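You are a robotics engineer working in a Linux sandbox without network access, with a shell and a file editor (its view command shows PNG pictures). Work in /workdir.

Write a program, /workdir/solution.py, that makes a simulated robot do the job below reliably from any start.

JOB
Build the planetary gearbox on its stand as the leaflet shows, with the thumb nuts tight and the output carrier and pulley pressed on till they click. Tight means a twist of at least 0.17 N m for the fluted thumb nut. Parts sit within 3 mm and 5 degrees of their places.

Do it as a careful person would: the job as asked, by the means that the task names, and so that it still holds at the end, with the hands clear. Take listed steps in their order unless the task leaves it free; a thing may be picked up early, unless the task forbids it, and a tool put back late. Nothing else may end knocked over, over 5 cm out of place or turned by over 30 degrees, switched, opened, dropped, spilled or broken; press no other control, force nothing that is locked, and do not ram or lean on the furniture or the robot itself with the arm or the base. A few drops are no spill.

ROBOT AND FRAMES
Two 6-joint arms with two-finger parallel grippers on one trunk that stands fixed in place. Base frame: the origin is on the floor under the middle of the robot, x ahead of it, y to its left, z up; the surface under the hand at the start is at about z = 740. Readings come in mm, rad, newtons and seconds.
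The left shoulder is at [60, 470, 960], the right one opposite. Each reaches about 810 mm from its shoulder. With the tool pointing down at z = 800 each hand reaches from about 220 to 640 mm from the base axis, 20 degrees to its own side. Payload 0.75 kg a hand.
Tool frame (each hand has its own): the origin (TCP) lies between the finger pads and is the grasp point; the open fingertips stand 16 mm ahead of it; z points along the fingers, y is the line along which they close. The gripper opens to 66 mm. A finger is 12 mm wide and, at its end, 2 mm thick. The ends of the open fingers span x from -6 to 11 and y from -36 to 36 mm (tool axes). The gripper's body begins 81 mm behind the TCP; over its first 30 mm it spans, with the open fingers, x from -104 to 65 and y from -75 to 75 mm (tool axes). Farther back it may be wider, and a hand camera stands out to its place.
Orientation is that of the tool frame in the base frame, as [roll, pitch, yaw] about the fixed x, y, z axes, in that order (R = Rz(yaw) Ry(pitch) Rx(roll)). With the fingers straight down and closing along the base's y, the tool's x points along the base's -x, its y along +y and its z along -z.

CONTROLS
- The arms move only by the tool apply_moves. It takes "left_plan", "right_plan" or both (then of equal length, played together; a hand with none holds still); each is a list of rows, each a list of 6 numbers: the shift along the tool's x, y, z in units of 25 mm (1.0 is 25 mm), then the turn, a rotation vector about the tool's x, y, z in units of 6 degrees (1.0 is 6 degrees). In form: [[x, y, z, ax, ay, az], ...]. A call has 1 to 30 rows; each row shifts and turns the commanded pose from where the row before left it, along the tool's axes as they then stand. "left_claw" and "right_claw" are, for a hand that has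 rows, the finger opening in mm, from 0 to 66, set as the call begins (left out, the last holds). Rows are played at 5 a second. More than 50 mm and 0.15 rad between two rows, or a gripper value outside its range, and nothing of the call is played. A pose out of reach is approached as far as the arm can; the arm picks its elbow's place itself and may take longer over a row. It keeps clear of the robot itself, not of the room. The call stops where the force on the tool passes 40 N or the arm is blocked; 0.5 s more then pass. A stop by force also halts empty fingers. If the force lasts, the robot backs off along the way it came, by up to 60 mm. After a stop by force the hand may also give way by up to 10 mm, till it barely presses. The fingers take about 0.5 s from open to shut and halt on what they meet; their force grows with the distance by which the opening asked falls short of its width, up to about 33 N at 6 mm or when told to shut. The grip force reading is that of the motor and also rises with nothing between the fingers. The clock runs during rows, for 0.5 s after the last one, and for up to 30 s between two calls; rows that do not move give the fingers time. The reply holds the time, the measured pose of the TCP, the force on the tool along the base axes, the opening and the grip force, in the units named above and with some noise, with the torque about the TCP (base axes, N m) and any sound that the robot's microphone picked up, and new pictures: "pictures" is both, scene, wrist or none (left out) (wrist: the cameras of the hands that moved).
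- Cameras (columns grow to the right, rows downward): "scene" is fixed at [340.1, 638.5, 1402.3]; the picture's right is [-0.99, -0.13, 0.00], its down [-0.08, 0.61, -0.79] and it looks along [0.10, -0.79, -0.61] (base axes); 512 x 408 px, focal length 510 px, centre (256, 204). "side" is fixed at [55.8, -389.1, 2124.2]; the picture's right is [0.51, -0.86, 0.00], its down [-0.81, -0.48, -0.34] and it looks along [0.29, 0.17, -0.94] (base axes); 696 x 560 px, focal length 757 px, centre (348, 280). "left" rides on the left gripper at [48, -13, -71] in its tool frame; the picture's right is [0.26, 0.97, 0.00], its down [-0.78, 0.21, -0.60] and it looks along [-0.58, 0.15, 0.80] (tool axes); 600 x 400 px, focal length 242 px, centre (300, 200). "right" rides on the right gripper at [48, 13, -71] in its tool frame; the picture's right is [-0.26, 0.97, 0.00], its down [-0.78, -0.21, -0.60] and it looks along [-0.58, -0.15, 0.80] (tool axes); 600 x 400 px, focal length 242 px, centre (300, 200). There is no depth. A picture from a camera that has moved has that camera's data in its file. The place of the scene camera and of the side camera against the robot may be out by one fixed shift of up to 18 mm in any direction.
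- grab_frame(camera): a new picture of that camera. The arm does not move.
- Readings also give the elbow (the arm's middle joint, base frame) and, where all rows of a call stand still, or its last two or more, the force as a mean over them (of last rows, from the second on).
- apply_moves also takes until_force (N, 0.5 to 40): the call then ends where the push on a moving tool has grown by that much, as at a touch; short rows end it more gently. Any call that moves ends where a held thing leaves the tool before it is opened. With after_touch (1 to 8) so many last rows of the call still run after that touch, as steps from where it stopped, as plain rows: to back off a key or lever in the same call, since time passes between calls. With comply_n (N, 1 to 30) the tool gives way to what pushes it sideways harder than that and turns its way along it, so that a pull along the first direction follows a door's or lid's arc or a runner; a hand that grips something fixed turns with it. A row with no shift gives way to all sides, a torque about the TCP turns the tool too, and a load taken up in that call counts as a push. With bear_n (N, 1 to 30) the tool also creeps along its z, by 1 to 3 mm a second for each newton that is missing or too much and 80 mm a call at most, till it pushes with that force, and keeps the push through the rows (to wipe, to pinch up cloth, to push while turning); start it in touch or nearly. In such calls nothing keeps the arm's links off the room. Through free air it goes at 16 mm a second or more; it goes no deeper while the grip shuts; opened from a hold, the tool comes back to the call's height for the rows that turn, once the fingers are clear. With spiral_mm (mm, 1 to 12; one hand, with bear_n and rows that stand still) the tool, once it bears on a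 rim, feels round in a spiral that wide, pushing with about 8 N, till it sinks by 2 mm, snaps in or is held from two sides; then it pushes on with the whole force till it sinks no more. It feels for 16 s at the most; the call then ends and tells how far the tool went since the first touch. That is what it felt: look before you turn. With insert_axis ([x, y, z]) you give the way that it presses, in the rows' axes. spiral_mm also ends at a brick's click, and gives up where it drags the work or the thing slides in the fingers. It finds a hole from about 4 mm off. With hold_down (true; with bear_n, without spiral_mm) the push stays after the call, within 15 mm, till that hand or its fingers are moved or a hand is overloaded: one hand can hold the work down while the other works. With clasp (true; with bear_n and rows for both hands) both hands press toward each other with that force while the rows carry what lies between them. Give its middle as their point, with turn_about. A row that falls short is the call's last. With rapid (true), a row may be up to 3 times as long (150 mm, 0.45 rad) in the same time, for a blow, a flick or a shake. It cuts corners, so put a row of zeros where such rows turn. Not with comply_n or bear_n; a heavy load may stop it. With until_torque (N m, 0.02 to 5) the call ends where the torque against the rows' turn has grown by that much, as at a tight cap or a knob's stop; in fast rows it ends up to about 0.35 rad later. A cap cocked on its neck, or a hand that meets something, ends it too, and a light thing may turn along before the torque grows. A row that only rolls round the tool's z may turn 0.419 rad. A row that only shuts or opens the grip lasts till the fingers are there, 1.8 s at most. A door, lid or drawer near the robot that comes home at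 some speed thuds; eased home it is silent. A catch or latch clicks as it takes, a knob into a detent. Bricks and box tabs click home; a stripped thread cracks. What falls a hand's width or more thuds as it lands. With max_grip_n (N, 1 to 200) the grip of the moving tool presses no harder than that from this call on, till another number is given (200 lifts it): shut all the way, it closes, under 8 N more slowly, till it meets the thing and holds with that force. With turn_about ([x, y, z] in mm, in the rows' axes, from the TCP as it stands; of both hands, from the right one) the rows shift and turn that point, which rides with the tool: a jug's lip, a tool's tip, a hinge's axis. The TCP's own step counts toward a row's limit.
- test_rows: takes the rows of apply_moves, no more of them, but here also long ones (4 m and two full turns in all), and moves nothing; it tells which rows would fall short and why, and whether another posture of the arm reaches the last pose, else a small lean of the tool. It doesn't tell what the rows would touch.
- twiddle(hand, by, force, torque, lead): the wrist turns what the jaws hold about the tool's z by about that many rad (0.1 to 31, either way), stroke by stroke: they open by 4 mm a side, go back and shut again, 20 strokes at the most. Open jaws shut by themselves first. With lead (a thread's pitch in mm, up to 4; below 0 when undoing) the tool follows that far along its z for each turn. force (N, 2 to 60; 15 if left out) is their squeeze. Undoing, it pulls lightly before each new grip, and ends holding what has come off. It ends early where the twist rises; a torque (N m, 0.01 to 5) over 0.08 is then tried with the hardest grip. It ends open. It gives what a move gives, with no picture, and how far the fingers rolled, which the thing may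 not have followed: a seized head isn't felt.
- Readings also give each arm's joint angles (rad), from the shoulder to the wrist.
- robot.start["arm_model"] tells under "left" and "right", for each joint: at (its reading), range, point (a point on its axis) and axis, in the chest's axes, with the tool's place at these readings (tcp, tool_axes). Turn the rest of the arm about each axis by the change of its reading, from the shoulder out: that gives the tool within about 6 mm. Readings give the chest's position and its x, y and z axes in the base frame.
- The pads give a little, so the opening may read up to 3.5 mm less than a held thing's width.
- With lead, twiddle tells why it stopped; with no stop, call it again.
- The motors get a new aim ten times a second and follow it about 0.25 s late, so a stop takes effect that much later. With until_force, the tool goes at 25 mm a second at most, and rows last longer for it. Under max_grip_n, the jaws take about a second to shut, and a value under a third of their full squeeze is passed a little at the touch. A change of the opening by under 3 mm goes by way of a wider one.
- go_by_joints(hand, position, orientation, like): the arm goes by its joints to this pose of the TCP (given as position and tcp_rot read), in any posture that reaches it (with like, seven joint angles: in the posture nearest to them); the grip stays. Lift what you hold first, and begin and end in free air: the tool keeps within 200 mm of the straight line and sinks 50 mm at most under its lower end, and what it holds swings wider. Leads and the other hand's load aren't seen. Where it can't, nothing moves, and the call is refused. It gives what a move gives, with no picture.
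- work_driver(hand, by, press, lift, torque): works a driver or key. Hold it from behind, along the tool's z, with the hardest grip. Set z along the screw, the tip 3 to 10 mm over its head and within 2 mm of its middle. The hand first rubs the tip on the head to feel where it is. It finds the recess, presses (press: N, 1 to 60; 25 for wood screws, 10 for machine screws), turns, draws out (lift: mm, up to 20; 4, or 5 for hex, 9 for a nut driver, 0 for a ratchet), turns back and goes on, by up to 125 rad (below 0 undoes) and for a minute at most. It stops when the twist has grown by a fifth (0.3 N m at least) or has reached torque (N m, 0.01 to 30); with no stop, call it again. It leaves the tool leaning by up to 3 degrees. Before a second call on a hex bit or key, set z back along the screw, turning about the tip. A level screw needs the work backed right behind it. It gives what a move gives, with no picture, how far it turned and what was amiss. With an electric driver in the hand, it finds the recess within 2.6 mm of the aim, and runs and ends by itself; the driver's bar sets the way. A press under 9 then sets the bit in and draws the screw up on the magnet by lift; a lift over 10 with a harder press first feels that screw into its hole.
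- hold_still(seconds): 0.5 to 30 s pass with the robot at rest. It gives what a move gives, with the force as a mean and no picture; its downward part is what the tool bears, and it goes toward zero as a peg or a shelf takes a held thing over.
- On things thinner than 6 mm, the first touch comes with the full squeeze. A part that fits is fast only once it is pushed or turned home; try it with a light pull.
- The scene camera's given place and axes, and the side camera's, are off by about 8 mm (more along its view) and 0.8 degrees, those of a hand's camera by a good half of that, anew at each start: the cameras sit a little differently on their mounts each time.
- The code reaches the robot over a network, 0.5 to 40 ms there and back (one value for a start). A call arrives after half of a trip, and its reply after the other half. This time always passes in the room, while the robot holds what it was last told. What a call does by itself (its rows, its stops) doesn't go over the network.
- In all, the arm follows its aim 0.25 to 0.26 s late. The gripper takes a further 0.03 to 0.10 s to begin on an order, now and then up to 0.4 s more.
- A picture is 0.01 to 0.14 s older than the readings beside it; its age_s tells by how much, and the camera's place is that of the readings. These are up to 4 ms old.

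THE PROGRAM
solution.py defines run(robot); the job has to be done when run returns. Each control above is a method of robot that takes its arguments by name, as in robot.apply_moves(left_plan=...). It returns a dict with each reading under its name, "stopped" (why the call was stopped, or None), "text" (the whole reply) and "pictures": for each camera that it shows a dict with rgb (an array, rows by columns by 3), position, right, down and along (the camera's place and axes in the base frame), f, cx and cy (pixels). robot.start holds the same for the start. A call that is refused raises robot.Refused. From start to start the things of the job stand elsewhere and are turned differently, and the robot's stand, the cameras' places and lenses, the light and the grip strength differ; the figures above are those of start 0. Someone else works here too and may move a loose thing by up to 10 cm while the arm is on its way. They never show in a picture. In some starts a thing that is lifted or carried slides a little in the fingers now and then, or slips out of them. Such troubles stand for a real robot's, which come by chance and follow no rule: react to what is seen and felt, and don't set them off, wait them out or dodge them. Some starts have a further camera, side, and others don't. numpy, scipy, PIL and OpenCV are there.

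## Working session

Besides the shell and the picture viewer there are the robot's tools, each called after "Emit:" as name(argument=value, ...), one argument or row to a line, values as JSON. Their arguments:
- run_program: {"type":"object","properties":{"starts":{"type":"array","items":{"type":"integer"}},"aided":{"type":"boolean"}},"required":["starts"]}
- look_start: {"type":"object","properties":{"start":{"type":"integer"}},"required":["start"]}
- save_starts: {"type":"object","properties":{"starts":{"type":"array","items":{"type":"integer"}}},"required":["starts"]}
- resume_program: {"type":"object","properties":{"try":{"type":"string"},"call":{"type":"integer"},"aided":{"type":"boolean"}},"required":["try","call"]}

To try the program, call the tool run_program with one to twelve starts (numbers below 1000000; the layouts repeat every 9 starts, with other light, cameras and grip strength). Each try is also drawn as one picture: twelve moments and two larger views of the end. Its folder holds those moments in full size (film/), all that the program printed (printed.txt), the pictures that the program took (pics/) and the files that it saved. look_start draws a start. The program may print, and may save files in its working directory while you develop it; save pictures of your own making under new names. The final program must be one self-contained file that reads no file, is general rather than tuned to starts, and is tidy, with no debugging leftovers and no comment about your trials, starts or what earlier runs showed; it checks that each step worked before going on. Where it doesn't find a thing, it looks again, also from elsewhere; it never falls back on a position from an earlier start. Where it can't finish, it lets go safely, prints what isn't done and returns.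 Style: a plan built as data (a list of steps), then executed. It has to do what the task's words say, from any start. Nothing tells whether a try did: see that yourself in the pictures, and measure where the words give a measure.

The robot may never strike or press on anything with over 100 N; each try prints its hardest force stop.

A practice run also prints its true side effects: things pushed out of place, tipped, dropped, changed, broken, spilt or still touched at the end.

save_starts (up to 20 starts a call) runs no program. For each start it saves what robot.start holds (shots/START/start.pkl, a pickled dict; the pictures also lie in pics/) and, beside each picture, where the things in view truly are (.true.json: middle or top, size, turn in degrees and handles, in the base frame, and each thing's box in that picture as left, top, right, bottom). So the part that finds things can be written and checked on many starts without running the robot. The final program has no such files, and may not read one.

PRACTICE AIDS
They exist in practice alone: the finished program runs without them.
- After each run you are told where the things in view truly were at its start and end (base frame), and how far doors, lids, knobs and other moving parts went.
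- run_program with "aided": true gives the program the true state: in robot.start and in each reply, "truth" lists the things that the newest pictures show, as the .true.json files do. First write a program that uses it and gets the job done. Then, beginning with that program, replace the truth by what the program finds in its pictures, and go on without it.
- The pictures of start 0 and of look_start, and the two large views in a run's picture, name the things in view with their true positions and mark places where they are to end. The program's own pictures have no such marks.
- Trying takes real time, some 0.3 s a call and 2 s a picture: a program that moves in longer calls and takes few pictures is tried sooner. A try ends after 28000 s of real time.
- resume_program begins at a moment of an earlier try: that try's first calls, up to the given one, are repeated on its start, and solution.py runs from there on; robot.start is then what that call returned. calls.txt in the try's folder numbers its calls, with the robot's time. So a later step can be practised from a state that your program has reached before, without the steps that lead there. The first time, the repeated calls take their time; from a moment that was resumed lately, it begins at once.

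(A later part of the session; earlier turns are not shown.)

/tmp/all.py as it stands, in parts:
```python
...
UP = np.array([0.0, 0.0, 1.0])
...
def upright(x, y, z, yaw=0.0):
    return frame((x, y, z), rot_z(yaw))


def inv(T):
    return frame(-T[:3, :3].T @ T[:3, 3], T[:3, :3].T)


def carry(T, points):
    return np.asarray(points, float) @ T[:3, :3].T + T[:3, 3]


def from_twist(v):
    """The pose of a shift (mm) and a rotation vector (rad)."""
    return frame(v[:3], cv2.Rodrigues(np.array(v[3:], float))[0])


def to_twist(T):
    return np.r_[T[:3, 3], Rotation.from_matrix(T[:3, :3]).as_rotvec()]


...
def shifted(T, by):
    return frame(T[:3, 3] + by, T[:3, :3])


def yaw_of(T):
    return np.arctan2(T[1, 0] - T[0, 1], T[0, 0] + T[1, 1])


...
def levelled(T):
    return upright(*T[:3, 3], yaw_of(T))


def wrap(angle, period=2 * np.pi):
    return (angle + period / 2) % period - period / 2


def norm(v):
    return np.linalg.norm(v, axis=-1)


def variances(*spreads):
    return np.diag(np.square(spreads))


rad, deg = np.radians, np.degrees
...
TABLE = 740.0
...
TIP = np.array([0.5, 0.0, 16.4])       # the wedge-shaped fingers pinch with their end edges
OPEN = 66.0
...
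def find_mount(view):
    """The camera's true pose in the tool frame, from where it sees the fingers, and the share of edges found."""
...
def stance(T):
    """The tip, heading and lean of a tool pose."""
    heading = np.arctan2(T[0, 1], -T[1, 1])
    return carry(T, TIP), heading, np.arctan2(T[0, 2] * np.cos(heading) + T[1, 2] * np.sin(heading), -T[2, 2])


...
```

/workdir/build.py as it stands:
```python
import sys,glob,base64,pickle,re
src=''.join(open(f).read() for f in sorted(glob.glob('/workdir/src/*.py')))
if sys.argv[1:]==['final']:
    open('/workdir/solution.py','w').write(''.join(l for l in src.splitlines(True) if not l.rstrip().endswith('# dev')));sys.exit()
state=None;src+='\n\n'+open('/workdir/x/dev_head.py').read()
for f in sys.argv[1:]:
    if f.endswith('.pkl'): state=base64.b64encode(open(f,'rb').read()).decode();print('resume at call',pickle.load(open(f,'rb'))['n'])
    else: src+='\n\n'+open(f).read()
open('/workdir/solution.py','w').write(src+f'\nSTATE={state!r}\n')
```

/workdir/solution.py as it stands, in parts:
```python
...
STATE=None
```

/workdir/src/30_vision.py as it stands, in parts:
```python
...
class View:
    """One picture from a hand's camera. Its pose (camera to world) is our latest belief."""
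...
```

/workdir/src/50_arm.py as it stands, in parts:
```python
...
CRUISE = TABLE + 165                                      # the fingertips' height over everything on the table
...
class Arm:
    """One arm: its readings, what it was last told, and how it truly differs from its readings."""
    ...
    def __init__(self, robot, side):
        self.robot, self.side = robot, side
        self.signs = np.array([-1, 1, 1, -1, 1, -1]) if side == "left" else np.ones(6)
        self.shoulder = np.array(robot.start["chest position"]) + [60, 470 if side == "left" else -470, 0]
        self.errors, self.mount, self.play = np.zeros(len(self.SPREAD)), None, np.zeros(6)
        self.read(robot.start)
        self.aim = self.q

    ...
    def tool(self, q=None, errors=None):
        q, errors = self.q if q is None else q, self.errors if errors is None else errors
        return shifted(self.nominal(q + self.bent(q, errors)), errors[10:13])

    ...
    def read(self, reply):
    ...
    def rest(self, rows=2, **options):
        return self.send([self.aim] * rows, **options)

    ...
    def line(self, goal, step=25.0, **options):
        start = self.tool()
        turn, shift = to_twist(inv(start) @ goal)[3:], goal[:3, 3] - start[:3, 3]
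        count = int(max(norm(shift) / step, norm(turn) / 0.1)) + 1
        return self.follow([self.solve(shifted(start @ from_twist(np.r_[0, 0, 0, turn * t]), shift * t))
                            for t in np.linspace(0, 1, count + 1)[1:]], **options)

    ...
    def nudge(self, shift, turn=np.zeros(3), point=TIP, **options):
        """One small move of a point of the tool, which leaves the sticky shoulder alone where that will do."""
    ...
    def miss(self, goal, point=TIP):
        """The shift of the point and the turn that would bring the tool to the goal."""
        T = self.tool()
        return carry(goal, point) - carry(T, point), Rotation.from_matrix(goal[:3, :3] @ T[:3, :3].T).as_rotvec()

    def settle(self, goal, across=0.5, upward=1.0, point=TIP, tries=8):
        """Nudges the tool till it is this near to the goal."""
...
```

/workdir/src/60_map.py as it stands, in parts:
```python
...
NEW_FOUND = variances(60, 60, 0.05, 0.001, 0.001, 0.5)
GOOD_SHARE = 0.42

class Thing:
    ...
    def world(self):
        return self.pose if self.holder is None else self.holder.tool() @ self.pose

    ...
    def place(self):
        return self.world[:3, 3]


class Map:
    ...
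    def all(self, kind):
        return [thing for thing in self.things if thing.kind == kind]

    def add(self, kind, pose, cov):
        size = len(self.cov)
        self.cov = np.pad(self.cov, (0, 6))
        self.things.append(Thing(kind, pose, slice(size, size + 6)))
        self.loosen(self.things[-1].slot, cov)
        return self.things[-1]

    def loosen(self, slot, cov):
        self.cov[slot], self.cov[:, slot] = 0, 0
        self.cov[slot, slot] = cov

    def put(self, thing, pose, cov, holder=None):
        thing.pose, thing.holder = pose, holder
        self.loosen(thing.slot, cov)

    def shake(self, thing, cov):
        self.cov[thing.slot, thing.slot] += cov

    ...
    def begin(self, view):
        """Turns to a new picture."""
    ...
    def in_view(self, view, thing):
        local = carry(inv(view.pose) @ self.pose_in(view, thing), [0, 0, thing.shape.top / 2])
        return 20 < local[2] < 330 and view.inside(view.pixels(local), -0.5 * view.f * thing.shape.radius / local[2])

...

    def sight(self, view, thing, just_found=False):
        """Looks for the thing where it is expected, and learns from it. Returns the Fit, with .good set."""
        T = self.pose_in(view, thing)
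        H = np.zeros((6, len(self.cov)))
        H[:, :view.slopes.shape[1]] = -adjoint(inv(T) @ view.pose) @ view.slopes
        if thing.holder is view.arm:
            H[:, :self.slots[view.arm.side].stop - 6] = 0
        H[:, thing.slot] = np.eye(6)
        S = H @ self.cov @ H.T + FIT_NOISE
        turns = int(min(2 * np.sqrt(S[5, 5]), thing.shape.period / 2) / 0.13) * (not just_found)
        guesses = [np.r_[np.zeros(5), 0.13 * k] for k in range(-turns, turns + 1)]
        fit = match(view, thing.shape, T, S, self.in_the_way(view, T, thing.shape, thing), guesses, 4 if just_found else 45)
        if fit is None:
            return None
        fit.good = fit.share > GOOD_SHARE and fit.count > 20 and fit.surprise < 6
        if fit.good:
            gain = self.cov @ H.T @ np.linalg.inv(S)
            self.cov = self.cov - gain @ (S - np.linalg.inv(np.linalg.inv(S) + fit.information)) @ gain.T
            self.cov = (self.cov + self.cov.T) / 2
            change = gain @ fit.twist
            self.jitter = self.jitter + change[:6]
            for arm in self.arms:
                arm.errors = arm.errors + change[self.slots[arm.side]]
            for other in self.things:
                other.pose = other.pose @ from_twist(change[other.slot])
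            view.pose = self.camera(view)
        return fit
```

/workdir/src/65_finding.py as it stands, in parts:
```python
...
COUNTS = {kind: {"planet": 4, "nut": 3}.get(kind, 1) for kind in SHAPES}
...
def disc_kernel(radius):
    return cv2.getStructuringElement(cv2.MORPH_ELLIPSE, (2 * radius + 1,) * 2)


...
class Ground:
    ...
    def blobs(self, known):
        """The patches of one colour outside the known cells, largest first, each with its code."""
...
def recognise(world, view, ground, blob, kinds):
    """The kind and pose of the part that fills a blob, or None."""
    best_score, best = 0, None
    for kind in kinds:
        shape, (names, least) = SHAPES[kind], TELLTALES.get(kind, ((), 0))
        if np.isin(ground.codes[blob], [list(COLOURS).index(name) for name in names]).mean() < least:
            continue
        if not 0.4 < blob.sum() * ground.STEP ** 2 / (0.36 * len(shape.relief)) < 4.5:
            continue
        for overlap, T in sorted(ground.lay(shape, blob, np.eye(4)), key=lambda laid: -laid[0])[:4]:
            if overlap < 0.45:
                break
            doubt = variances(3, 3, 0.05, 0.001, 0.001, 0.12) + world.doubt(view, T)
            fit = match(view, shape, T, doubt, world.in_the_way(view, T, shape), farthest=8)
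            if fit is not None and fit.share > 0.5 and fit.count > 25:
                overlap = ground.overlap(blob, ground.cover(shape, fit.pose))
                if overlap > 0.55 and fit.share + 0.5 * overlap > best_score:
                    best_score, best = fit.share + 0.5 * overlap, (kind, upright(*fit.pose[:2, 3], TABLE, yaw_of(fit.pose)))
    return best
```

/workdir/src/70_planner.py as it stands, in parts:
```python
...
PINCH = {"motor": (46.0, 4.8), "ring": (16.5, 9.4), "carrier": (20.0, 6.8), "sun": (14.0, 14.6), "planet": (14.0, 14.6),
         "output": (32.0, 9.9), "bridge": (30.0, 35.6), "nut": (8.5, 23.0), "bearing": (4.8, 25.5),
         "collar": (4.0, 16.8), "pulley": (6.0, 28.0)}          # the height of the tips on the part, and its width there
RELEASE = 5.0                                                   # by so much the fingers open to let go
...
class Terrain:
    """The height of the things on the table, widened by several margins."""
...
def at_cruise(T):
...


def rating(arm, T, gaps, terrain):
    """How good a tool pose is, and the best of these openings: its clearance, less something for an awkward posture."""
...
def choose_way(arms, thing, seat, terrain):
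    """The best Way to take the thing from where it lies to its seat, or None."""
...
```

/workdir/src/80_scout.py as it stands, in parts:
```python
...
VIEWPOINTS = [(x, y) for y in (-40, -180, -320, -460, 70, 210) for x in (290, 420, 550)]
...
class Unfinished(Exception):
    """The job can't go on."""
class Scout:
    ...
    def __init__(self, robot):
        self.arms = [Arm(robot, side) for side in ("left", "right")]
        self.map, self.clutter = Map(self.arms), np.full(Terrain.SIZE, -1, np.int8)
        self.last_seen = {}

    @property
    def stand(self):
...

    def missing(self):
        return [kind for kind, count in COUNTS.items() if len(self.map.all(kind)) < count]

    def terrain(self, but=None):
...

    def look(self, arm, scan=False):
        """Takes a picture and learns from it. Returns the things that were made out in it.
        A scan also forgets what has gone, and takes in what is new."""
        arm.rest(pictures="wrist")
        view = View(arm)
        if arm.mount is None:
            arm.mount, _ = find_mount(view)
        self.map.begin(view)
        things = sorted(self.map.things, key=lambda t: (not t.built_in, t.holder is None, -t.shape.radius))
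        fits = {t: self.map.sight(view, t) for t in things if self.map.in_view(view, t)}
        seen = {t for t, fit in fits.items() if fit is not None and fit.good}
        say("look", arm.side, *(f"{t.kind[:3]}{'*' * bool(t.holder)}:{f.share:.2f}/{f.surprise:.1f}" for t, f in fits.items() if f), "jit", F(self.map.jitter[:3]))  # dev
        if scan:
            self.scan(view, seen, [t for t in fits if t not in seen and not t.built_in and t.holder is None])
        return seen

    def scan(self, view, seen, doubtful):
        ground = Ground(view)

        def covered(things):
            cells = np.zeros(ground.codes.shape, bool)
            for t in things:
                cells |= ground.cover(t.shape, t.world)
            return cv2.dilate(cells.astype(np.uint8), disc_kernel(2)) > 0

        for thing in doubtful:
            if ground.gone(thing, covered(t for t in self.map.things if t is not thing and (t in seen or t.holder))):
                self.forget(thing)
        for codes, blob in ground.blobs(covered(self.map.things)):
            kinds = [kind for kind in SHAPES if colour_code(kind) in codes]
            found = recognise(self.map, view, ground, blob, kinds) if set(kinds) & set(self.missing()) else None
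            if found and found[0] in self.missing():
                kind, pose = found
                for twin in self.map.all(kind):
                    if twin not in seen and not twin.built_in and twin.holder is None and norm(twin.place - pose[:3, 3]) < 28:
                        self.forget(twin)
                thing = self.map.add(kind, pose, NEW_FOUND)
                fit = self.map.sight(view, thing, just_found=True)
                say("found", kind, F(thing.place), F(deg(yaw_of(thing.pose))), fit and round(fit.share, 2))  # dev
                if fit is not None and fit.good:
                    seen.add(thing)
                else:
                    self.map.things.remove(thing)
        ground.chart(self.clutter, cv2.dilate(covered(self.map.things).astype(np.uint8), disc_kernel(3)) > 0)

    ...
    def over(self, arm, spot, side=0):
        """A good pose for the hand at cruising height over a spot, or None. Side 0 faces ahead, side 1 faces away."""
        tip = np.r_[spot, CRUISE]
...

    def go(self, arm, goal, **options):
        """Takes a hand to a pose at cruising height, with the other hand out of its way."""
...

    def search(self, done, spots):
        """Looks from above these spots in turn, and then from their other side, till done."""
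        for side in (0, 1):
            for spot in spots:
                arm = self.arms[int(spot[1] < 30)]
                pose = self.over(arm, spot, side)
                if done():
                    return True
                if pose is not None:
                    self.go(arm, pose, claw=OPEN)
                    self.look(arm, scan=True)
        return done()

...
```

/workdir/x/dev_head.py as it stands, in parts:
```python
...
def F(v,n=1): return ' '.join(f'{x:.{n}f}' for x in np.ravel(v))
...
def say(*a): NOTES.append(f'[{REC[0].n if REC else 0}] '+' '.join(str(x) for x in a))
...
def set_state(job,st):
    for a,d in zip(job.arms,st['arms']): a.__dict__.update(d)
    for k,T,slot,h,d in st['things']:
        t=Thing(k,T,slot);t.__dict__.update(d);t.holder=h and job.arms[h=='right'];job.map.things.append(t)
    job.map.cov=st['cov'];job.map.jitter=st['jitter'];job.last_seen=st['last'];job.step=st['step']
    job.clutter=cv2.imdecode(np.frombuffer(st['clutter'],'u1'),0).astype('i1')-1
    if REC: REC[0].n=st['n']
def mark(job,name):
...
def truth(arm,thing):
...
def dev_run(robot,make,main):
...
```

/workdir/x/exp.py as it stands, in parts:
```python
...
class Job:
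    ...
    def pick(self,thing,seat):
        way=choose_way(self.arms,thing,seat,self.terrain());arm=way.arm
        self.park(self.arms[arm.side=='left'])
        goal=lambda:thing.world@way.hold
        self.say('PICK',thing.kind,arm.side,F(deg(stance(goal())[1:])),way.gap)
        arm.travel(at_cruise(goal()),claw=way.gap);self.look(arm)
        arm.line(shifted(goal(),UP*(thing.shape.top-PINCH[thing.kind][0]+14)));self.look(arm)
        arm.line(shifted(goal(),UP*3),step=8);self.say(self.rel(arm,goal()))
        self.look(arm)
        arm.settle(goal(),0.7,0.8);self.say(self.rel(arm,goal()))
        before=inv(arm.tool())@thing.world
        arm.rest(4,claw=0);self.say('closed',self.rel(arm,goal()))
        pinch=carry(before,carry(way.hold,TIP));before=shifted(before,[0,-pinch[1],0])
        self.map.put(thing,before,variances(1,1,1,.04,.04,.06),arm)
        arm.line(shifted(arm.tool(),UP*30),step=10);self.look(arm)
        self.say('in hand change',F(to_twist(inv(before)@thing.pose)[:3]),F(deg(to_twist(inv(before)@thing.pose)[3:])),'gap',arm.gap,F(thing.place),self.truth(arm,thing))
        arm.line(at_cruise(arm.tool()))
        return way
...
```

```bash
cd /workdir; python3 - <<'E'
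s=open('src/80_scout.py').read()
a=s.index('    def look(');b=s.index('    def scan(')
s=s[:a]+'''    def look(self, arm, scan=False):
        """Takes a picture and learns from it. Returns the things that were made out in it."""
        arm.rest(pictures="wrist")
        self.view = View(arm)
        if arm.mount is None:
            arm.mount, _ = find_mount(self.view)
        return self.study(self.view, scan)

    def study(self, view, scan=False, near=False):
        """A scan also forgets what has gone, and takes in what is new."""
        self.map.begin(view)
        things = sorted(self.map.things, key=lambda t: (not t.built_in, t.holder is None, -t.shape.radius))
        fits = {t: self.map.sight(view, t, near) for t in things if self.map.in_view(view, t)}
        seen = {t for t, fit in fits.items() if fit is not None and fit.good}
        say("look", view.arm.side, *(f"{t.kind[:3]}{'*' * bool(t.holder)}:{f.share:.2f}/{f.surprise:.1f}" for t, f in fits.items() if f), "jit", F(self.map.jitter[:3]))  # dev
        if scan:
            self.scan(view, seen, [t for t in fits if t not in seen and not t.built_in and t.holder is None])
        return seen

'''+s[b:]
s=s.replace('''        return [kind for kind, count in COUNTS.items() if len(self.map.all(kind)) < count]
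''','''        return [kind for kind in self.wanted if len(self.map.all(kind)) < COUNTS[kind]]
''').replace("        self.last_seen = {}\n","        self.wanted, self.last_seen, self.view = [\"stand\"], {}, None\n")
s=s.replace('''        for codes, blob in ground.blobs(covered(self.map.things)):
''','''        for codes, blob in ground.blobs(covered(self.map.things)) if self.missing() else ():
''').replace("self.map.sight(view, thing, just_found=True)","self.map.sight(view, thing, near=True)")
a=s.index('    def search(')
s=s[:a]+'''    def search(self, done, promise):
        """Looks from the most promising viewpoint and the next, and then from their other side, till done."""
        for side in (0, 1):
            spots = list(VIEWPOINTS)
            while spots and not done():
                spots.sort(key=promise)
                spot = spots.pop()
                arm = self.arms[spot[1] < 30]
                pose = self.over(arm, spot, side)
                if pose is not None:
                    self.go(arm, pose, claw=OPEN)
                    self.look(arm, scan=True)
        return done()

    def unseen(self, spot):
        """How much of the table ahead of a viewpoint has not been seen yet."""
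        x, y = np.array(spot) - Terrain.CORNER
        return (self.clutter[x:x + 210, y - 110:y + 110] < 0).sum()

    def survey(self):
        """Finds the stand, learns from several pictures of it how each arm is bent, and then finds the parts."""
        if not self.search(lambda: not self.missing(), lambda spot: -norm(np.subtract(spot, (420, 0)))):
            raise Unfinished("the stand was not found")
        views = []
        for arm, way in zip(self.arms[::-1], (-1, 1)):
            for back, aside, side in ((150, 10, 0), (60, 60, 0), (60, 60, 1), (130, 90, 1)):
                pose = self.over(arm, self.stand.place[:2] + [-back, way * aside], side)
                if pose is not None:
                    self.go(arm, pose)
                    self.look(arm)
                    views.append(self.view)
        for _ in range(2):
            self.map.doubt_everything()
            for view in views:
                self.study(view, near=True)
        self.wanted, self.clutter[:] = list(COUNTS), -1
        for view in views:
            self.study(view, scan=True)
        self.search(lambda: not self.missing(), self.unseen)

    def find(self, kind):
        """The loose part of this kind that lies nearest to the stand."""
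        loose = lambda: [t for t in self.map.all(kind) if not t.built_in]
        last = self.last_seen.get(kind, self.stand.place[:2])
        if not self.search(loose, lambda spot: -norm(np.add(spot, (70, 0)) - last)):
            raise Unfinished(f"the {kind} was not found")
        return min(loose(), key=lambda t: norm(t.place - self.stand.place))
'''
open('src/80_scout.py','w').write(s)

s=open('src/60_map.py').read()
s=s.replace("just_found=False","near=False").replace("just_found","near")
s=s.replace('''    def shake(''','''    def doubt_everything(self):
        """Keeps the estimates as first guesses only, so that pictures can be weighed anew."""
        for slot in self.slots.values():
            self.loosen(slot, variances(*Arm.SPREAD))
        for thing in self.things:
            self.loosen(thing.slot, NEW_FOUND)

    def shake(''')
s=s.replace("GOOD_SHARE = 0.42","GOOD_SHARE = 0.62                       # of a camera's usual share")
s=s.replace("fit.share > GOOD_SHARE and","fit.share > GOOD_SHARE * view.arm.usual_share and")
s=s.replace('''        if fit.good:
''','''        if fit.good:
            view.arm.usual_share += 0.03 * (fit.share - view.arm.usual_share)
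''')
open('src/60_map.py','w').write(s)
s=open('src/50_arm.py').read()
s=s.replace("        self.read(robot.start)\n","        self.usual_share = 0.66         # of a part's edges, this hand's camera makes out so many\n        self.read(robot.start)\n")
open('src/50_arm.py','w').write(s)
s=open('src/65_finding.py').read()
s=s.replace("fit.share > 0.5 and","fit.share > 0.78 * view.arm.usual_share and")
s=s.replace('''    best_score, best = 0, None
    for kind in kinds:''','''    best_score, best = 0, None
    grown = [cv2.dilate(blob.astype(np.uint8), disc_kernel(r)) > 0 for r in (4, 10)]
    around_it = ground.codes[grown[1] & ~grown[0]]
    if (around_it == 0).sum() < 0.35 * (around_it >= 0).sum():
        return None
    for kind in kinds:''')
open('src/65_finding.py','w').write(s)
s=open('x/dev_head.py').read()
s=s.replace("job.step=st['step']","job.step=st['step'];job.wanted=list(COUNTS)")
open('x/dev_head.py','w').write(s)
E
cat > x/seq.py <<'E'
SEATZ=dict(motor=5.8,ring=43.9,carrier=48.7,sun=53.6,planet=53.6,output=72.2,bridge=64.8,nut=90.6,bearing=94.7,collar=102.6,pulley=109.9)
ENTRY=dict(motor=15.7,ring=101,carrier=67.1,sun=67.1,planet=79.1,output=79.1,bridge=102,nut=101,bearing=121.8,collar=121.8,pulley=121.8)
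class Job(Scout):
    def rel(self,arm,goal):
        s,t=arm.miss(goal);return 'miss '+F(s)+' | '+F(deg(t))+' F '+F(arm.force)+' gap '+F(arm.gap)
    def pick(self,thing,seat):
        way=choose_way(self.arms,thing,seat,self.terrain());arm=way.arm
        goal=lambda:thing.world@way.hold
        say('PICK',thing.kind,arm.side,F(deg(stance(goal())[1:])),way.gap,F(way.score))
        self.go(arm,at_cruise(goal()),claw=way.gap)
        if thing not in self.look(arm,True): return False
        arm.line(shifted(goal(),UP*(thing.shape.top-PINCH[thing.kind][0]+14)))
        if thing not in self.look(arm,True): arm.line(at_cruise(arm.tool()));return False
        arm.line(shifted(goal(),UP*3),step=8);say(self.rel(arm,goal()))
        if thing not in self.look(arm,True): arm.line(at_cruise(arm.tool()));return False
        arm.settle(goal(),0.7,0.8);say(self.rel(arm,goal()))
        before=inv(arm.tool())@thing.world
        arm.rest(4,claw=0);say('closed',self.rel(arm,goal()))
        pinch=carry(before,carry(way.hold,TIP));before=shifted(before,[0,-pinch[1],0])
        self.map.put(thing,before,variances(1,1,1,.04,.04,.06),arm)
        arm.line(shifted(arm.tool(),UP*30),step=10);self.look(arm)
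        say('in hand change',F(to_twist(inv(before)@thing.pose)[:3]),F(deg(to_twist(inv(before)@thing.pose)[3:])),'gap',arm.gap,F(thing.place),truth(arm,thing))
        arm.line(at_cruise(arm.tool()))
        return True
    def aim_for(self,thing,seat,width):
        arm=thing.holder;ter=self.terrain(thing)
        period=thing.shape.period if thing.shape.period and thing.kind!='nut' else rad(5)
        options=[seat@upright(0,0,0,a) for a in np.arange(0,2*np.pi-.01,period)]
        return max(options,key=lambda S:rating(arm,S@inv(thing.pose),[width+RELEASE],ter)[0])
    def hover(self,thing,seat_fn,width,above=4):
        arm=thing.holder
        turn=inv(seat_fn())@self.aim_for(thing,shifted(seat_fn(),UP*3.5*(thing.kind=='bearing')),width);turn[2,3]=0
        goal=lambda z:shifted(seat_fn()@turn,UP*(z-SEATZ[thing.kind]))@inv(thing.pose)@inv(from_twist(self.map.jitter))
        e=ENTRY[thing.kind];p=lambda:thing.pose[:3,3]
        if stance(arm.tool())[0][2]>CRUISE-15 and norm(thing.place[:2]-seat_fn()[:2,3])>10:
            self.go(arm,at_cruise(goal(e)));self.map.shake(thing,variances(.5,.5,.5,.02,.02,.02));self.look(arm)
            arm.line(goal(max(e,70 if thing.kind=='motor' else 0)+14));self.look(arm)
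            arm.line(goal(e+above+3),step=8);self.look(arm)
            arm.settle(goal(e+above),.5,1.5,point=p());self.look(arm);say(self.where(thing,seat_fn()@turn),truth(arm,thing))
        return goal,turn
    def where(self,thing,seat):
        v=to_twist(inv(levelled(seat))@thing.holder.tool()@from_twist(self.map.jitter)@thing.pose) if thing.holder else to_twist(inv(seat)@thing.pose)
        a=thing.holder
        return 'off '+F(v[:3])+' | '+F(deg(v[3:]))+(' F '+F(a.force)+' gap '+F(a.gap) if a else '')
def seats(job,kind,i):
    S=job.stand.pose;m=job.map
    one=lambda k:[t for t in m.all(k) if t.built_in][0].pose
    at=lambda T,yaw,xy=(0,0):upright(*carry(T,(*xy,0))[:2],TABLE+SEATZ[kind],yaw)
    y0=yaw_of(S)
    if kind in('motor','ring'): return at(S,y0)
    if kind=='carrier': return at(one('motor'),y0)
    if kind=='bridge': return at(S,y0)
    if kind=='nut': return at(S,y0,50*np.array([np.cos(i*2*np.pi/3),np.sin(i*2*np.pi/3)]))
    C=one('carrier');phi=wrap(yaw_of(C)-y0,np.pi/2);C=C@upright(0,0,0,y0+phi-yaw_of(C));r=wrap(yaw_of(one('ring'))-y0,rad(10))
    if kind=='sun': return at(one('motor'),y0+4*phi-3*r)
    if kind=='planet': return at(C,y0+rad(15)-2*phi+3*r,24*np.array([np.cos(i*np.pi/2),np.sin(i*np.pi/2)]))
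    if kind=='output': return at(C,y0+phi)
    return at(one('output'),y0)
def lower(job,t,goal,seat,floor=0):
    arm=t.holder;p=t.pose[:3,3];e=ENTRY[t.kind]-SEATZ[t.kind];free=None
    for k in range(70):
        s,r=arm.miss(goal(SEATZ[t.kind]),p);h=-s[2]
        if h<floor+.7: return True
        step=2 if h>e-3 else min(3,h-floor+.5)
        w=.6 if h>e-1 else .3
        s=s*w;s[2]=-step;arm.nudge(s,r*w,p);say(job.where(t,seat),*[l for l in arm.reply['text'].split('\n') if 'sound' in l or 'hear' in l])
        if k<3: free=arm.force[2] if free is None else max(free,arm.force[2])
        elif arm.force[2]>free+5: return h<floor+2
    return False
def release(job,t,width,seat):
    arm=t.holder
    arm.rest(4,claw=width+RELEASE);job.map.put(t,seat,variances(.7,.7,1.5,.02,.02,.06));t.built_in=True
    for o in job.map.things:
        if o.built_in and o.kind!='stand': job.map.shake(o,variances(.2,.2,.1,.002,.002,.04))
    arm.line(shifted(arm.tool(),UP*25),step=8);job.look(arm);say('PLACED',t.kind,job.where(t,seat),truth(arm,t))
    arm.line(at_cruise(arm.tool()))
STEPS=[('motor',0),('ring',0),('carrier',0),('sun',0)]+[('planet',i) for i in range(4)]+[('output',0),('bridge',0)]+[('nut',i) for i in range(3)]+[('bearing',0),('collar',0),('pulley',0)]
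def main(job):
    if not STATE: job.survey();mark(job,'survey')
    for kind,i in STEPS:
        if sum(t.built_in for t in job.map.all(kind))>i: continue
        seat=lambda:seats(job,kind,i);floor=3.5*(kind=='bearing')
        t=next((t for t in job.map.all(kind) if t.holder),None)
        for _ in range(4):
            if t is None or t.holder is None:
                t=job.find(kind);job.pick(t,shifted(seat(),UP*floor))
        mark(job,f'{kind}{i}_picked')
        goal,turn=job.hover(t,seat,PINCH[kind][1]);mark(job,f'{kind}{i}_hover')
        if not lower(job,t,goal,seat()@turn,floor):
            job.look(t.holder);say('BLOCKED',job.where(t,seat()@turn),truth(t.holder,t));mark(job,f'{kind}{i}_blocked');return
        release(job,t,PINCH[kind][1],seat()@turn);mark(job,f'{kind}{i}_done')
def run(robot): dev_run(robot,Job,main)
E
./py build.py x/seq.py
```

```text
(no output)
```

Emit:
run_program(
  starts=[1,9],
  aided=true,
)

```text
start 1: the program ran to its end; ended at 393 s after 257 calls; force stops 1, the hardest at 40 N; side effects: gb planet2 on the floor; gb lower is still touched; picture: runs/020_start1/film.png
truly, at the start (base frame, mm): sun gear middle [466.0, -68.0, 749.0], turned -94.0 degrees; bare stepper motor middle [391.0, 6.0, 771.0], turned -89.0 degrees; ring gear housing middle [695.0, 153.0, 751.0], turned -89.0 degrees; pinned planet carrier middle [466.0, 134.0, 755.0], turned -54.0 degrees; bearing bridge middle [657.0, -192.0, 758.0], turned -79.0 degrees; sealed bearing middle [733.0, -299.0, 744.0], turned -114.0 degrees; spacer collar middle [619.0, -384.0, 744.0], turned -124.0 degrees; planet gear middle [470.0, -131.0, 749.0], turned 84.0 degrees; planet gear middle [384.0, -215.0, 749.0], turned 109.0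 degrees; planet gear middle [558.0, -133.0, 749.0], turned 38.0 degrees; planet gear middle [527.0, -227.0, 749.0], turned 108.0 degrees; output carrier middle [633.0, -305.0, 765.0], turned -61.0 degrees; belt pulley middle [494.0, -365.0, 748.0], turned -61.0 degrees; fluted thumb nut middle [747.0, -395.0, 748.0], turned -66.0 degrees; fluted thumb nut middle [628.0, -449.0, 748.0], turned -123.0 degrees; fluted thumb nut middle [443.0, -391.0, 748.0], turned -114.0 degrees
truly, at the end (base frame, mm): sun gear middle [585.0, -40.0, 804.0], turned 143.0 degrees; bare stepper motor middle [585.0, -40.0, 777.0], turned -180.0 degrees; ring gear housing middle [591.0, -40.0, 795.0], turned -90.0 degrees; pinned planet carrier middle [585.0, -41.0, 805.0], turned -54.0 degrees; bearing bridge middle [657.0, -192.0, 758.0], turned -79.0 degrees; sealed bearing middle [733.0, -299.0, 744.0], turned -114.0 degrees; spacer collar middle [619.0, -384.0, 744.0], turned -124.0 degrees; planet gear middle [470.0, -131.0, 749.0], turned 84.0 degrees; planet gear middle [384.0, -215.0, 749.0], turned 109.0 degrees; planet gear middle [589.0, 1972.0, 14.0], turned 133.0 degrees; planet gear middle [527.0, -227.0, 749.0], turned 108.0 degrees; output carrier middle [633.0, -305.0, 765.0], turned -61.0 degrees; belt pulley middle [494.0, -365.0, 748.0], turned -61.0 degrees; fluted thumb nut middle [747.0, -395.0, 748.0], turned -66.0 degrees; fluted thumb nut middle [628.0, -449.0, 748.0], turned -123.0 degrees; fluted thumb nut middle [443.0, -391.0, 748.0], turned -114.0 degrees

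start 9: the program ran to its end; ended at 235 s after 137 calls; force stops 0; side effects: gb ring is still touched; picture: runs/020_start9/film.png
truly, at the start (base frame, mm): sun gear middle [351.0, -125.0, 749.0], turned -113.0 degrees; bare stepper motor middle [408.0, -50.0, 771.0], turned -55.0 degrees; ring gear housing middle [639.0, 43.0, 751.0], turned -88.0 degrees; pinned planet carrier middle [616.0, 197.0, 755.0], turned -69.0 degrees; bearing bridge middle [654.0, -227.0, 758.0], turned -88.0 degrees; sealed bearing middle [575.0, -262.0, 744.0], turned -115.0 degrees; spacer collar middle [474.0, -424.0, 744.0], turned -96.0 degrees; planet gear middle [453.0, -200.0, 749.0], turned 68.0 degrees; planet gear middle [440.0, -275.0, 749.0], turned 150.0 degrees; planet gear middle [450.0, -138.0, 749.0], turned 18.0 degrees; planet gear middle [548.0, -204.0, 749.0], turned 87.0 degrees; output carrier middle [557.0, -354.0, 765.0], turned -91.0 degrees; belt pulley middle [342.0, -339.0, 748.0], turned -108.0 degrees; fluted thumb nut middle [633.0, -425.0, 748.0], turned -78.0 degrees; fluted thumb nut middle [706.0, -447.0, 748.0], turned -114.0 degrees; fluted thumb nut middle [435.0, -505.0, 748.0], turned -64.0 degrees
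truly, at the end (base frame, mm): sun gear middle [351.0, -125.0, 749.0], turned -113.0 degrees; bare stepper motor middle [535.0, -90.0, 777.0], turned -180.0 degrees; ring gear housing middle [543.0, -91.0, 795.0], turned -90.0 degrees; pinned planet carrier middle [616.0, 197.0, 755.0], turned -69.0 degrees; bearing bridge middle [654.0, -227.0, 758.0], turned -88.0 degrees; sealed bearing middle [575.0, -262.0, 744.0], turned -115.0 degrees; spacer collar middle [474.0, -424.0, 744.0], turned -96.0 degrees; planet gear middle [453.0, -200.0, 749.0], turned 68.0 degrees; planet gear middle [440.0, -275.0, 749.0], turned 150.0 degrees; planet gear middle [450.0, -138.0, 749.0], turned 18.0 degrees; planet gear middle [548.0, -204.0, 749.0], turned 87.0 degrees; output carrier middle [557.0, -354.0, 765.0], turned -91.0 degrees; belt pulley middle [342.0, -339.0, 748.0], turned -108.0 degrees; fluted thumb nut middle [633.0, -425.0, 748.0], turned -78.0 degrees; fluted thumb nut middle [706.0, -447.0, 748.0], turned -114.0 degrees; fluted thumb nut middle [435.0, -505.0, 748.0], turned -64.0 degrees
```

```bash
cd /workdir; for d in runs/020*; do echo $d; grep -E 'found|forget|PICK|PLACED|BLOCK|TRAV|Error|MARK surv' $d/notes.txt | cut -c1-150 | awk '/found/{printf "%s %s; ",$3,$NF;next}1'; tail -n 14 $d/notes.txt | cut -c1-150; done
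```

```text
runs/020_start1
stand 0.75; motor 0.73; planet 0.77; planet 0.75; pulley 0.61; bridge 0.69; output 0.74; sun 0.72; planet 0.68; planet 0.75; ring 0.68; [22] forget pulley 460.3 131.7 740.0
carrier 0.71; pulley 0.76; nut 0.79; nut 0.76; bearing 0.7; nut 0.77; collar 0.78; [37] MARK survey
[37] PICK motor right 91.3 46.0 21.8 13.2
[67] PLACED motor off 0.0 -0.0 0.5 | 0.3 0.2 -0.1 truth [585.0, -40.0, 777.0] yaw -180.0 tilt 0
[68] PICK ring left -13.5 42.0 17.4 5.2
[130] PLACED ring off 0.1 -0.3 0.2 | 0.0 -0.3 0.3 truth [592.0, -41.0, 795.0] yaw -90.0 tilt 0
[131] PICK carrier left -73.9 42.0 23.8 12.1
[132] TRAVEL clock: 228.1
[133] PICK carrier left -84.0 46.0 23.8 12.1
[172] PLACED carrier off -0.0 -0.6 0.7 | -0.4 0.2 0.1 truth [586.0, -40.0, 805.0] yaw 0.0 tilt 0
[173] PICK sun right 86.5 46.0 31.6 8.3
[216] PLACED sun off -0.2 0.1 0.9 | -0.7 0.3 -2.9 truth [585.0, -40.0, 804.0] yaw 177.0 tilt 0
[217] PICK planet right 73.6 34.0 31.6 6.0
[257] BLOCKED off -1.6 0.0 5.6 | 0.9 -1.9 -0.8 F 3.9 2.0 7.4 gap 0.0 truth [470.0, -131.0, 749.0] yaw 84.0 tilt 0
[246] MARK planet0_hover
[247] off -4.4 -0.6 25.3 | 0.4 -1.3 -0.2 F -4.2 -3.4 0.1 gap 0.0
[248] off -1.7 -1.5 24.5 | 0.2 -1.7 -0.6 F -3.5 -2.0 0.2 gap 0.0
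[249] off -2.0 -1.6 20.9 | 0.1 -1.6 -0.5 F -4.5 -1.7 0.2 gap 0.0
[250] off -4.2 -1.6 7.1 | 0.3 -0.7 -1.1 F 6.7 2.4 0.9 gap 0.0
[251] off -2.9 -1.3 10.5 | 0.4 -1.1 -1.0 F 2.6 2.1 0.5 gap 0.0
[252] off -2.7 -1.7 7.9 | 0.4 -1.1 -1.1 F 2.1 1.6 0.8 gap 0.0
[253] off -2.5 -0.9 8.8 | 0.5 -1.4 -0.6 F -5.3 -2.3 0.2 gap 0.0
[254] off -1.7 -0.6 8.6 | 0.6 -1.8 -0.5 F 0.6 1.1 0.6 gap 0.0
[255] off -2.2 -1.1 6.2 | 0.5 -1.7 -0.5 F -4.9 -3.3 2.0 gap 0.0
[256] off -1.0 0.0 5.5 | 0.8 -1.9 -0.8 F 3.6 1.6 8.0 gap 0.0
[257] look right sta:0.57/1.3 rin:0.72/0.6 car:0.29/1.2 sun:0.57/3.9 pla*:0.33/0.6 jit -0.1 -0.3 -0.0
[257] BLOCKED off -1.6 0.0 5.6 | 0.9 -1.9 -0.8 F 3.9 2.0 7.4 gap 0.0 truth [470.0, -131.0, 749.0] yaw 84.0 tilt 0
[257] MARK planet0_blocked
runs/020_start9
stand 0.66; ring 0.55; motor 0.65; planet 0.6; planet 0.54; planet 0.64; planet 0.58; bridge 0.55; output 0.61; sun 0.59; bearing 0.56; pulley 0.59; carrier 0.75; nut 0.6; collar 0.56; nut 0.65; nut 0.62; [39] MARK survey
[39] PICK motor right 125.4 34.1 21.8 13.7
[79] PLACED motor off 0.2 -0.0 2.2 | -0.3 -0.6 -0.1 truth [535.0, -90.0, 777.0] yaw -180.0 tilt 0
[80] PICK ring left -7.6 46.1 26.4 7.4
[137] BLOCKED off 0.8 -0.7 0.3 | -0.2 -0.5 -0.0 F -1.7 0.7 5.9 gap 8.7 truth [543.0, -91.0, 795.0] yaw -90.0 tilt 0
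[126] off 0.1 -0.2 28.0 | -0.4 -0.5 -0.6 F -1.0 2.1 -0.3 gap 9.0
[127] off 0.3 -0.5 27.7 | -0.7 -0.5 -0.3 F -1.1 1.2 0.0 gap 9.0
[128] off 0.3 -1.0 27.5 | -0.9 -0.5 -0.2 F -2.2 0.7 0.8 gap 8.7
[129] off -0.7 0.5 18.7 | -0.3 0.1 -0.1 F -3.6 6.4 -0.1 gap 9.0
[130] off 0.4 -0.7 18.6 | -0.4 -0.3 -0.4 F -1.5 1.8 1.7 gap 8.7
[131] off -0.6 0.6 13.2 | 0.0 -0.1 -0.3 F -3.5 6.0 0.0 gap 9.0
[132] off -0.8 1.0 11.2 | 0.1 -0.0 -0.2 F -2.9 4.2 0.2 gap 9.0
[133] off -0.2 -0.2 6.9 | 0.1 -0.1 -0.3 F -3.9 5.2 0.5 gap 9.0
[134] off 0.3 -0.6 4.5 | 0.1 -0.1 -0.3 F -4.7 7.2 0.7 gap 8.7
[135] off 0.2 -0.7 3.3 | 0.0 -0.1 -0.2 F -2.6 2.8 1.0 gap 8.7
[136] off 0.7 -1.0 0.1 | -0.2 -0.6 -0.1 F -2.6 0.4 6.6 gap 8.7
[137] look left sta:0.51/1.4 mot:0.68/2.7 rin*:0.68/2.0 bri:0.69/0.8 pla:0.70/0.7 bea:0.60/0.4 jit -0.0 -0.1 -0.0
[137] BLOCKED off 0.8 -0.7 0.3 | -0.2 -0.5 -0.0 F -1.7 0.7 5.9 gap 8.7 truth [543.0, -91.0, 795.0] yaw -90.0 tilt 0
[137] MARK ring0_blocked
```

```bash
cd /workdir; sed -n '/PICK carrier left -73/,/PICK carrier left -84/p;/PICK sun/,/planet0_hover/p' runs/020_start1/notes.txt | cut -c1-170; ./py -c "
import pickle
L=pickle.load(open('runs/020_start1/log.pkl','rb'))
for i,(k,kw,o) in enumerate(L):
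    if o['stopped'] or 'short' in o['text']: print(i+1,o['stopped'],len(kw.get('left_plan',kw.get('right_plan'))),o['text'])
"
```

```text
[131] PICK carrier left -73.9 42.0 23.8 12.1
[132] TRAVEL clock: 228.1
left_position: [610.6, 62.9, 1004.6]
left_tcp_rot: [-2.74, -1.187, -1.063]
left_contact_force: [3.9, -2.2, -2.3]
left_torque: [0.0, 0.0, 0.06]
left_finger_gap: 24.0
left_gripper_force: 0.
[133] look left sta:0.75/3.9 jit -0.3 0.0 -0.4
[133] PICK carrier left -84.0 46.0 23.8 12.1
[173] PICK sun right 86.5 46.0 31.6 8.3
[176] look right sta:0.75/0.9 rin:0.74/0.7 car:0.77/1.0 mot:0.78/0.5 pla:0.76/1.1 sun:0.70/1.5 pla:0.65/1.1 pla:0.71/1.1 jit -0.0 0.0 0.0
[178] look right sta:0.70/1.2 sun:0.72/1.4 pla:0.69/1.0 jit 0.2 -0.3 0.3
[179] miss -0.3 0.4 -3.1 | 0.2 0.1 0.2 F -1.9 -1.3 0.8 gap 31.8
[180] look right sun:0.73/1.5 pla:0.68/0.9 jit 0.1 -0.2 0.2
[181] miss -0.0 -0.4 -0.3 | -0.1 0.2 0.1 F -2.6 -1.9 1.1 gap 31.8
[182] closed miss -0.7 -1.3 -0.2 | -0.3 0.1 0.1 F -1.7 -0.8 1.9 gap 13.5
[184] look right sta:0.67/0.8 rin:0.49/1.0 mot:0.47/0.3 sun*:0.69/0.6 pla:0.69/0.7 jit -0.1 0.0 0.2
[184] in hand change -0.1 -0.5 -0.2 -0.5 0.3 -0.1 gap 13.5 460.8 -62.3 769.2 truth [466.0, -67.0, 779.0] yaw -94.0 tilt 0
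[185] MARK sun0_picked
[187] look right sta:0.73/0.4 rin:0.76/0.7 car:0.71/0.8 mot:0.77/0.4 sun*:0.70/0.8 bri:0.71/0.6 bea:0.69/0.8 jit -0.0 0.0 -0.0
[189] look right sta:0.77/0.9 rin:0.75/0.3 car:0.73/0.6 sun*:0.71/0.9 bri:0.69/0.7 jit -0.1 -0.1 -0.1
[191] look right sta:0.73/0.5 rin:0.74/0.5 car:0.74/0.9 sun*:0.72/0.5 bri:0.67/0.4 jit -0.0 -0.1 0.0
[200] look right sta:0.73/0.7 rin:0.75/0.5 car:0.74/0.5 sun*:0.71/0.4 bri:0.67/0.5 jit -0.1 -0.1 0.0
[200] off -0.2 0.1 18.1 | -0.1 -0.2 -0.3 F -3.4 -3.8 0.7 gap 13.5 truth [585.0, -40.0, 821.0] yaw 179.0 tilt 0
[200] MARK sun0_hover
[201] off -2.3 1.4 17.6 | 0.3 0.3 0.1 F 0.9 1.3 1.8 gap 13.5
[202] off -1.3 0.2 14.2 | 0.1 0.0 0.2 F 1.8 1.9 0.4 gap 13.5
[203] off 0.2 -0.7 14.1 | -0.1 -0.2 -0.2 F -3.3 -4.2 1.5 gap 13.5
[204] off -0.5 1.1 13.5 | 0.3 0.0 0.3 F -0.2 -0.4 3.7 gap 13.5
[205] off -0.3 0.7 13.3 | -0.0 0.0 0.2 F -3.5 -4.3 2.1 gap 13.5
[206] off -0.2 1.2 13.3 | 0.2 0.1 0.1 F -2.1 0.1 4.1 gap 13.5
[207] off 0.2 -0.3 9.4 | 0.0 -0.1 -0.0 F -0.1 -0.5 -0.1 gap 13.5
[208] off -0.4 0.2 7.2 | 0.2 0.2 -0.2 F -0.7 -1.8 0.7 gap 13.5
[209] off -0.3 0.1 4.9 | 0.3 0.3 -0.4 F -0.2 -1.2 0.9 gap 13.5
[210] off 0.1 -0.7 1.3 | -0.2 -0.1 -0.0 F -2.4 -4.0 2.4 gap 13.5
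[211] off -0.1 -0.0 1.1 | -0.0 -0.0 -0.1 F -3.0 -4.1 3.4 gap 13.5
[212] off -0.1 0.7 0.8 | 0.1 -0.0 -0.2 F -4.6 -4.2 5.5 gap 13.5
[213] off -0.1 1.2 0.5 | 0.2 -0.2 0.1 F -3.2 -3.1 6.3 gap 13.5
[216] look right sta:0.79/0.2 rin:0.73/2.8 car:0.76/3.9 sun:0.76/1.2 bri:0.68/1.7 jit 0.4 -0.1 0.2
[216] PLACED sun off -0.2 0.1 0.9 | -0.7 0.3 -2.9 truth [585.0, -40.0, 804.0] yaw 177.0 tilt 0
[217] MARK sun0_done
[217] PICK planet right 73.6 34.0 31.6 6.0
[219] look right sta:0.77/1.1 rin:0.71/3.1 car:0.77/2.1 sun:0.75/0.7 pul:0.65/0.7 pla:0.71/0.4 pla:0.71/1.6 jit -0.1 0.4 0.3
[221] look right pla:0.74/1.7 pla:0.73/0.8 jit 0.0 -0.2 0.3
[222] miss 1.6 0.7 0.3 | 0.3 -0.8 0.0 F -3.7 -1.7 1.6 gap 31.5
[223] look right bri:0.70/0.9 pla:0.68/1.6 pla:0.72/0.7 jit 0.1 -0.2 0.3
[227] miss 0.4 0.4 0.6 | 0.3 -0.7 -0.1 F -1.6 -1.4 0.6 gap 31.5
[228] closed miss 0.6 0.1 0.7 | 0.2 -0.6 -0.3 F 0.8 0.4 0.8 gap 14.0
[230] look right sta:0.73/1.1 pla*:0.69/1.1 pla:0.72/0.6 jit 0.0 -0.1 0.3
[230] in hand change 0.1 -0.5 0.8 -0.2 0.7 -0.2 gap 14.0 554.3 -127.6 771.7 truth [559.0, -133.0, 780.0] yaw 38.0 tilt 0
[231] MARK planet0_picked
[233] look right sta:0.73/1.3 rin:0.75/1.6 car:0.73/0.7 sun:0.77/0.5 pla*:0.71/0.3 pla:0.74/1.2 jit -0.2 -0.1 0.1
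[235] look right sta:0.70/1.5 rin:0.74/1.6 car:0.73/0.8 sun:0.73/0.7 pla*:0.69/0.9 jit -0.3 -0.1 0.1
[237] look right sta:0.68/1.2 rin:0.75/1.4 car:0.74/2.3 sun:0.70/0.7 pla*:0.70/0.3 jit -0.1 -0.1 0.1
[246] look right sta:0.66/0.9 rin:0.75/1.1 car:0.31/1.0 sun:0.71/1.7 pla*:0.30/0.5 jit 0.1 0.1 0.1
[246] off -8.3 -2.1 27.6 | 0.1 -1.3 -0.1 F -5.8 -3.5 0.5 gap 0.0 truth [470.0, -131.0, 749.0] yaw 84.0 tilt 0
[246] MARK planet0_hover
132 None 20 clock: 228.1
left_position: [610.6, 62.9, 1004.6]
left_tcp_rot: [-2.74, -1.187, -1.063]
left_contact_force: [3.9, -2.2, -2.3]
left_torque: [0.0, 0.0, 0.06]
left_finger_gap: 24.0
left_gripper_force: 0.1
left_joint angles: [0.639, 0.586, 0.0, 1.335, -1.478, 0.003, -1.82]
left_elbow: [233.0, 342.0, 1177.0]
left hand out of reach, approached as far as the arm can: row 10 (row 10: the arm can't take that pose from this posture; short by 16.0 mm and 0.07 rad)
right_position: [293.8, -420.0, 926.0]
right_tcp_rot: [3.114, -0.782, -0.209]
right_contact_force: [-0.3, -0.4, 0.0]
right_torque: [0.02, 0.04, -0.03]
right_finger_gap: 8.8
right_gripper_force: 0.1
right_joint angles: [0.716, -0.576, 0.0, 2.775, 2.1, -0.737, 1.674]
right_elbow: [-26.0, -545.0, 1244.1]
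left joints allow a turn about the tool's z of: [2.793, -6.283]
chest position: [0.1, 0.1, 960.0]
chest axes: [[1.0, 0.0, 0.0], [0.0, 1.0, 0.0], [0.0, 0.0, 1.0]]
215 stopped in row 4 (right hand): the held thing left the tool; the commanded pose is now the measured one 4 clock: 338.9
left_position: [318.4, 329.5, 933.3]
left_tcp_rot: [3.072, -0.78, 0.028]
left_contact_force: [-0.2, -0.4, -0.5]
left_torque: [-0.01, -0.01, -0.02]
left_finger_gap: 12.0
left_gripper_force: 0.1
left_joint angles: [0.834, -0.394, 0.0, 2.63, -1.108, 0.578, -1.443]
left_elbow: [19.2, 515.1, 1260.0]
right_position: [567.6, -35.6, 832.6]
right_tcp_rot: [3.054, -0.824, 0.087]
right_contact_force: [-3.0, -3.8, 0.5]
right_torque: [-0.05, -0.02, -0.01]
right_finger_gap: 19.5
right_gripper_force: 0.0
right_joint angles: [0.883, 1.011, 0.0, 0.906, 2.264, -0.862, 1.304]
right_elbow: [240.8, -249.1, 1068.9]
right joints allow a turn about the tool's z of: [1.745, -4.363]
chest position: [0.1, 0.1, 960.0]
chest axes: [[1.0, 0.0, 0.0], [0.0, 1.0, 0.0], [0.0, 0.0, 1.0]]
stopped in row 4 (right hand): the held thing left the tool; the commanded pose is now the measured one
242 stopped in row 3 (right hand): the held thing left the tool; the commanded pose is now the measured one 3 clock: 377.8
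left_position: [318.8, 329.4, 933.6]
left_tcp_rot: [3.072, -0.782, 0.028]
left_contact_force: [0.6, 0.2, -0.2]
left_torque: [0.01, 0.02, 0.02]
left_finger_gap: 12.0
left_gripper_force: 0.0
left_joint angles: [0.834, -0.396, 0.0, 2.63, -1.108, 0.578, -1.443]
left_elbow: [19.2, 515.1, 1260.0]
right_position: [543.0, -107.2, 830.2]
right_tcp_rot: [3.035, -0.536, 1.431]
right_contact_force: [-0.6, 0.5, -0.3]
right_torque: [0.01, 0.03, 0.03]
right_finger_gap: 0.0
right_gripper_force: 17.3
right_joint angles: [0.534, 0.77, 0.0, 1.26, 0.513, 0.74, 1.955]
right_elbow: [277.0, -341.7, 1133.8]
right joints allow a turn about the tool's z of: [1.047, -4.887]
chest position: [0.1, 0.1, 960.0]
chest axes: [[1.0, 0.0, 0.0], [0.0, 1.0, 0.0], [0.0, 0.0, 1.0]]
stopped in row 3 (right hand): the held thing left the tool; the commanded pose is now the measured one
243 stopped in row 3 (right hand): the force on the tool passed its limit at 40 N (the readings are from after the stop); the commanded pose is now the measured one 4 clock: 378.8
left_position: [318.8, 329.5, 933.6]
left_tcp_rot: [3.072, -0.782, 0.028]
left_contact_force: [-0.1, 0.6, -0.8]
left_torque: [0.0, 0.02, -0.01]
left_finger_gap: 12.0
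left_gripper_force: 0.0
left_joint angles: [0.834, -0.396, 0.0, 2.63, -1.108, 0.578, -1.443]
left_elbow: [19.2, 515.1, 1260.0]
right_position: [555.1, -100.7, 830.9]
right_tcp_rot: [3.051, -0.548, 1.423]
right_contact_force: [3.6, 2.7, -0.8]
right_torque: [-0.05, 0.01, 0.05]
right_finger_gap: 0.0
right_gripper_force: 17.2
right_joint angles: [0.529, 0.82, 0.0, 1.164, 0.513, 0.791, 1.974]
right_elbow: [285.0, -339.0, 1121.1]
right joints allow a turn about the tool's z of: [1.047, -4.887]
chest position: [0.1, 0.1, 960.0]
chest axes: [[1.0, 0.0, 0.0], [0.0, 1.0, 0.0], [0.0, 0.0, 1.0]]
stops so far: 1, the hardest at 40 N
stopped in row 3 (right hand): the force on the tool passed its limit at 40 N (the readings are from after the stop); the commanded pose is now the measured one
```

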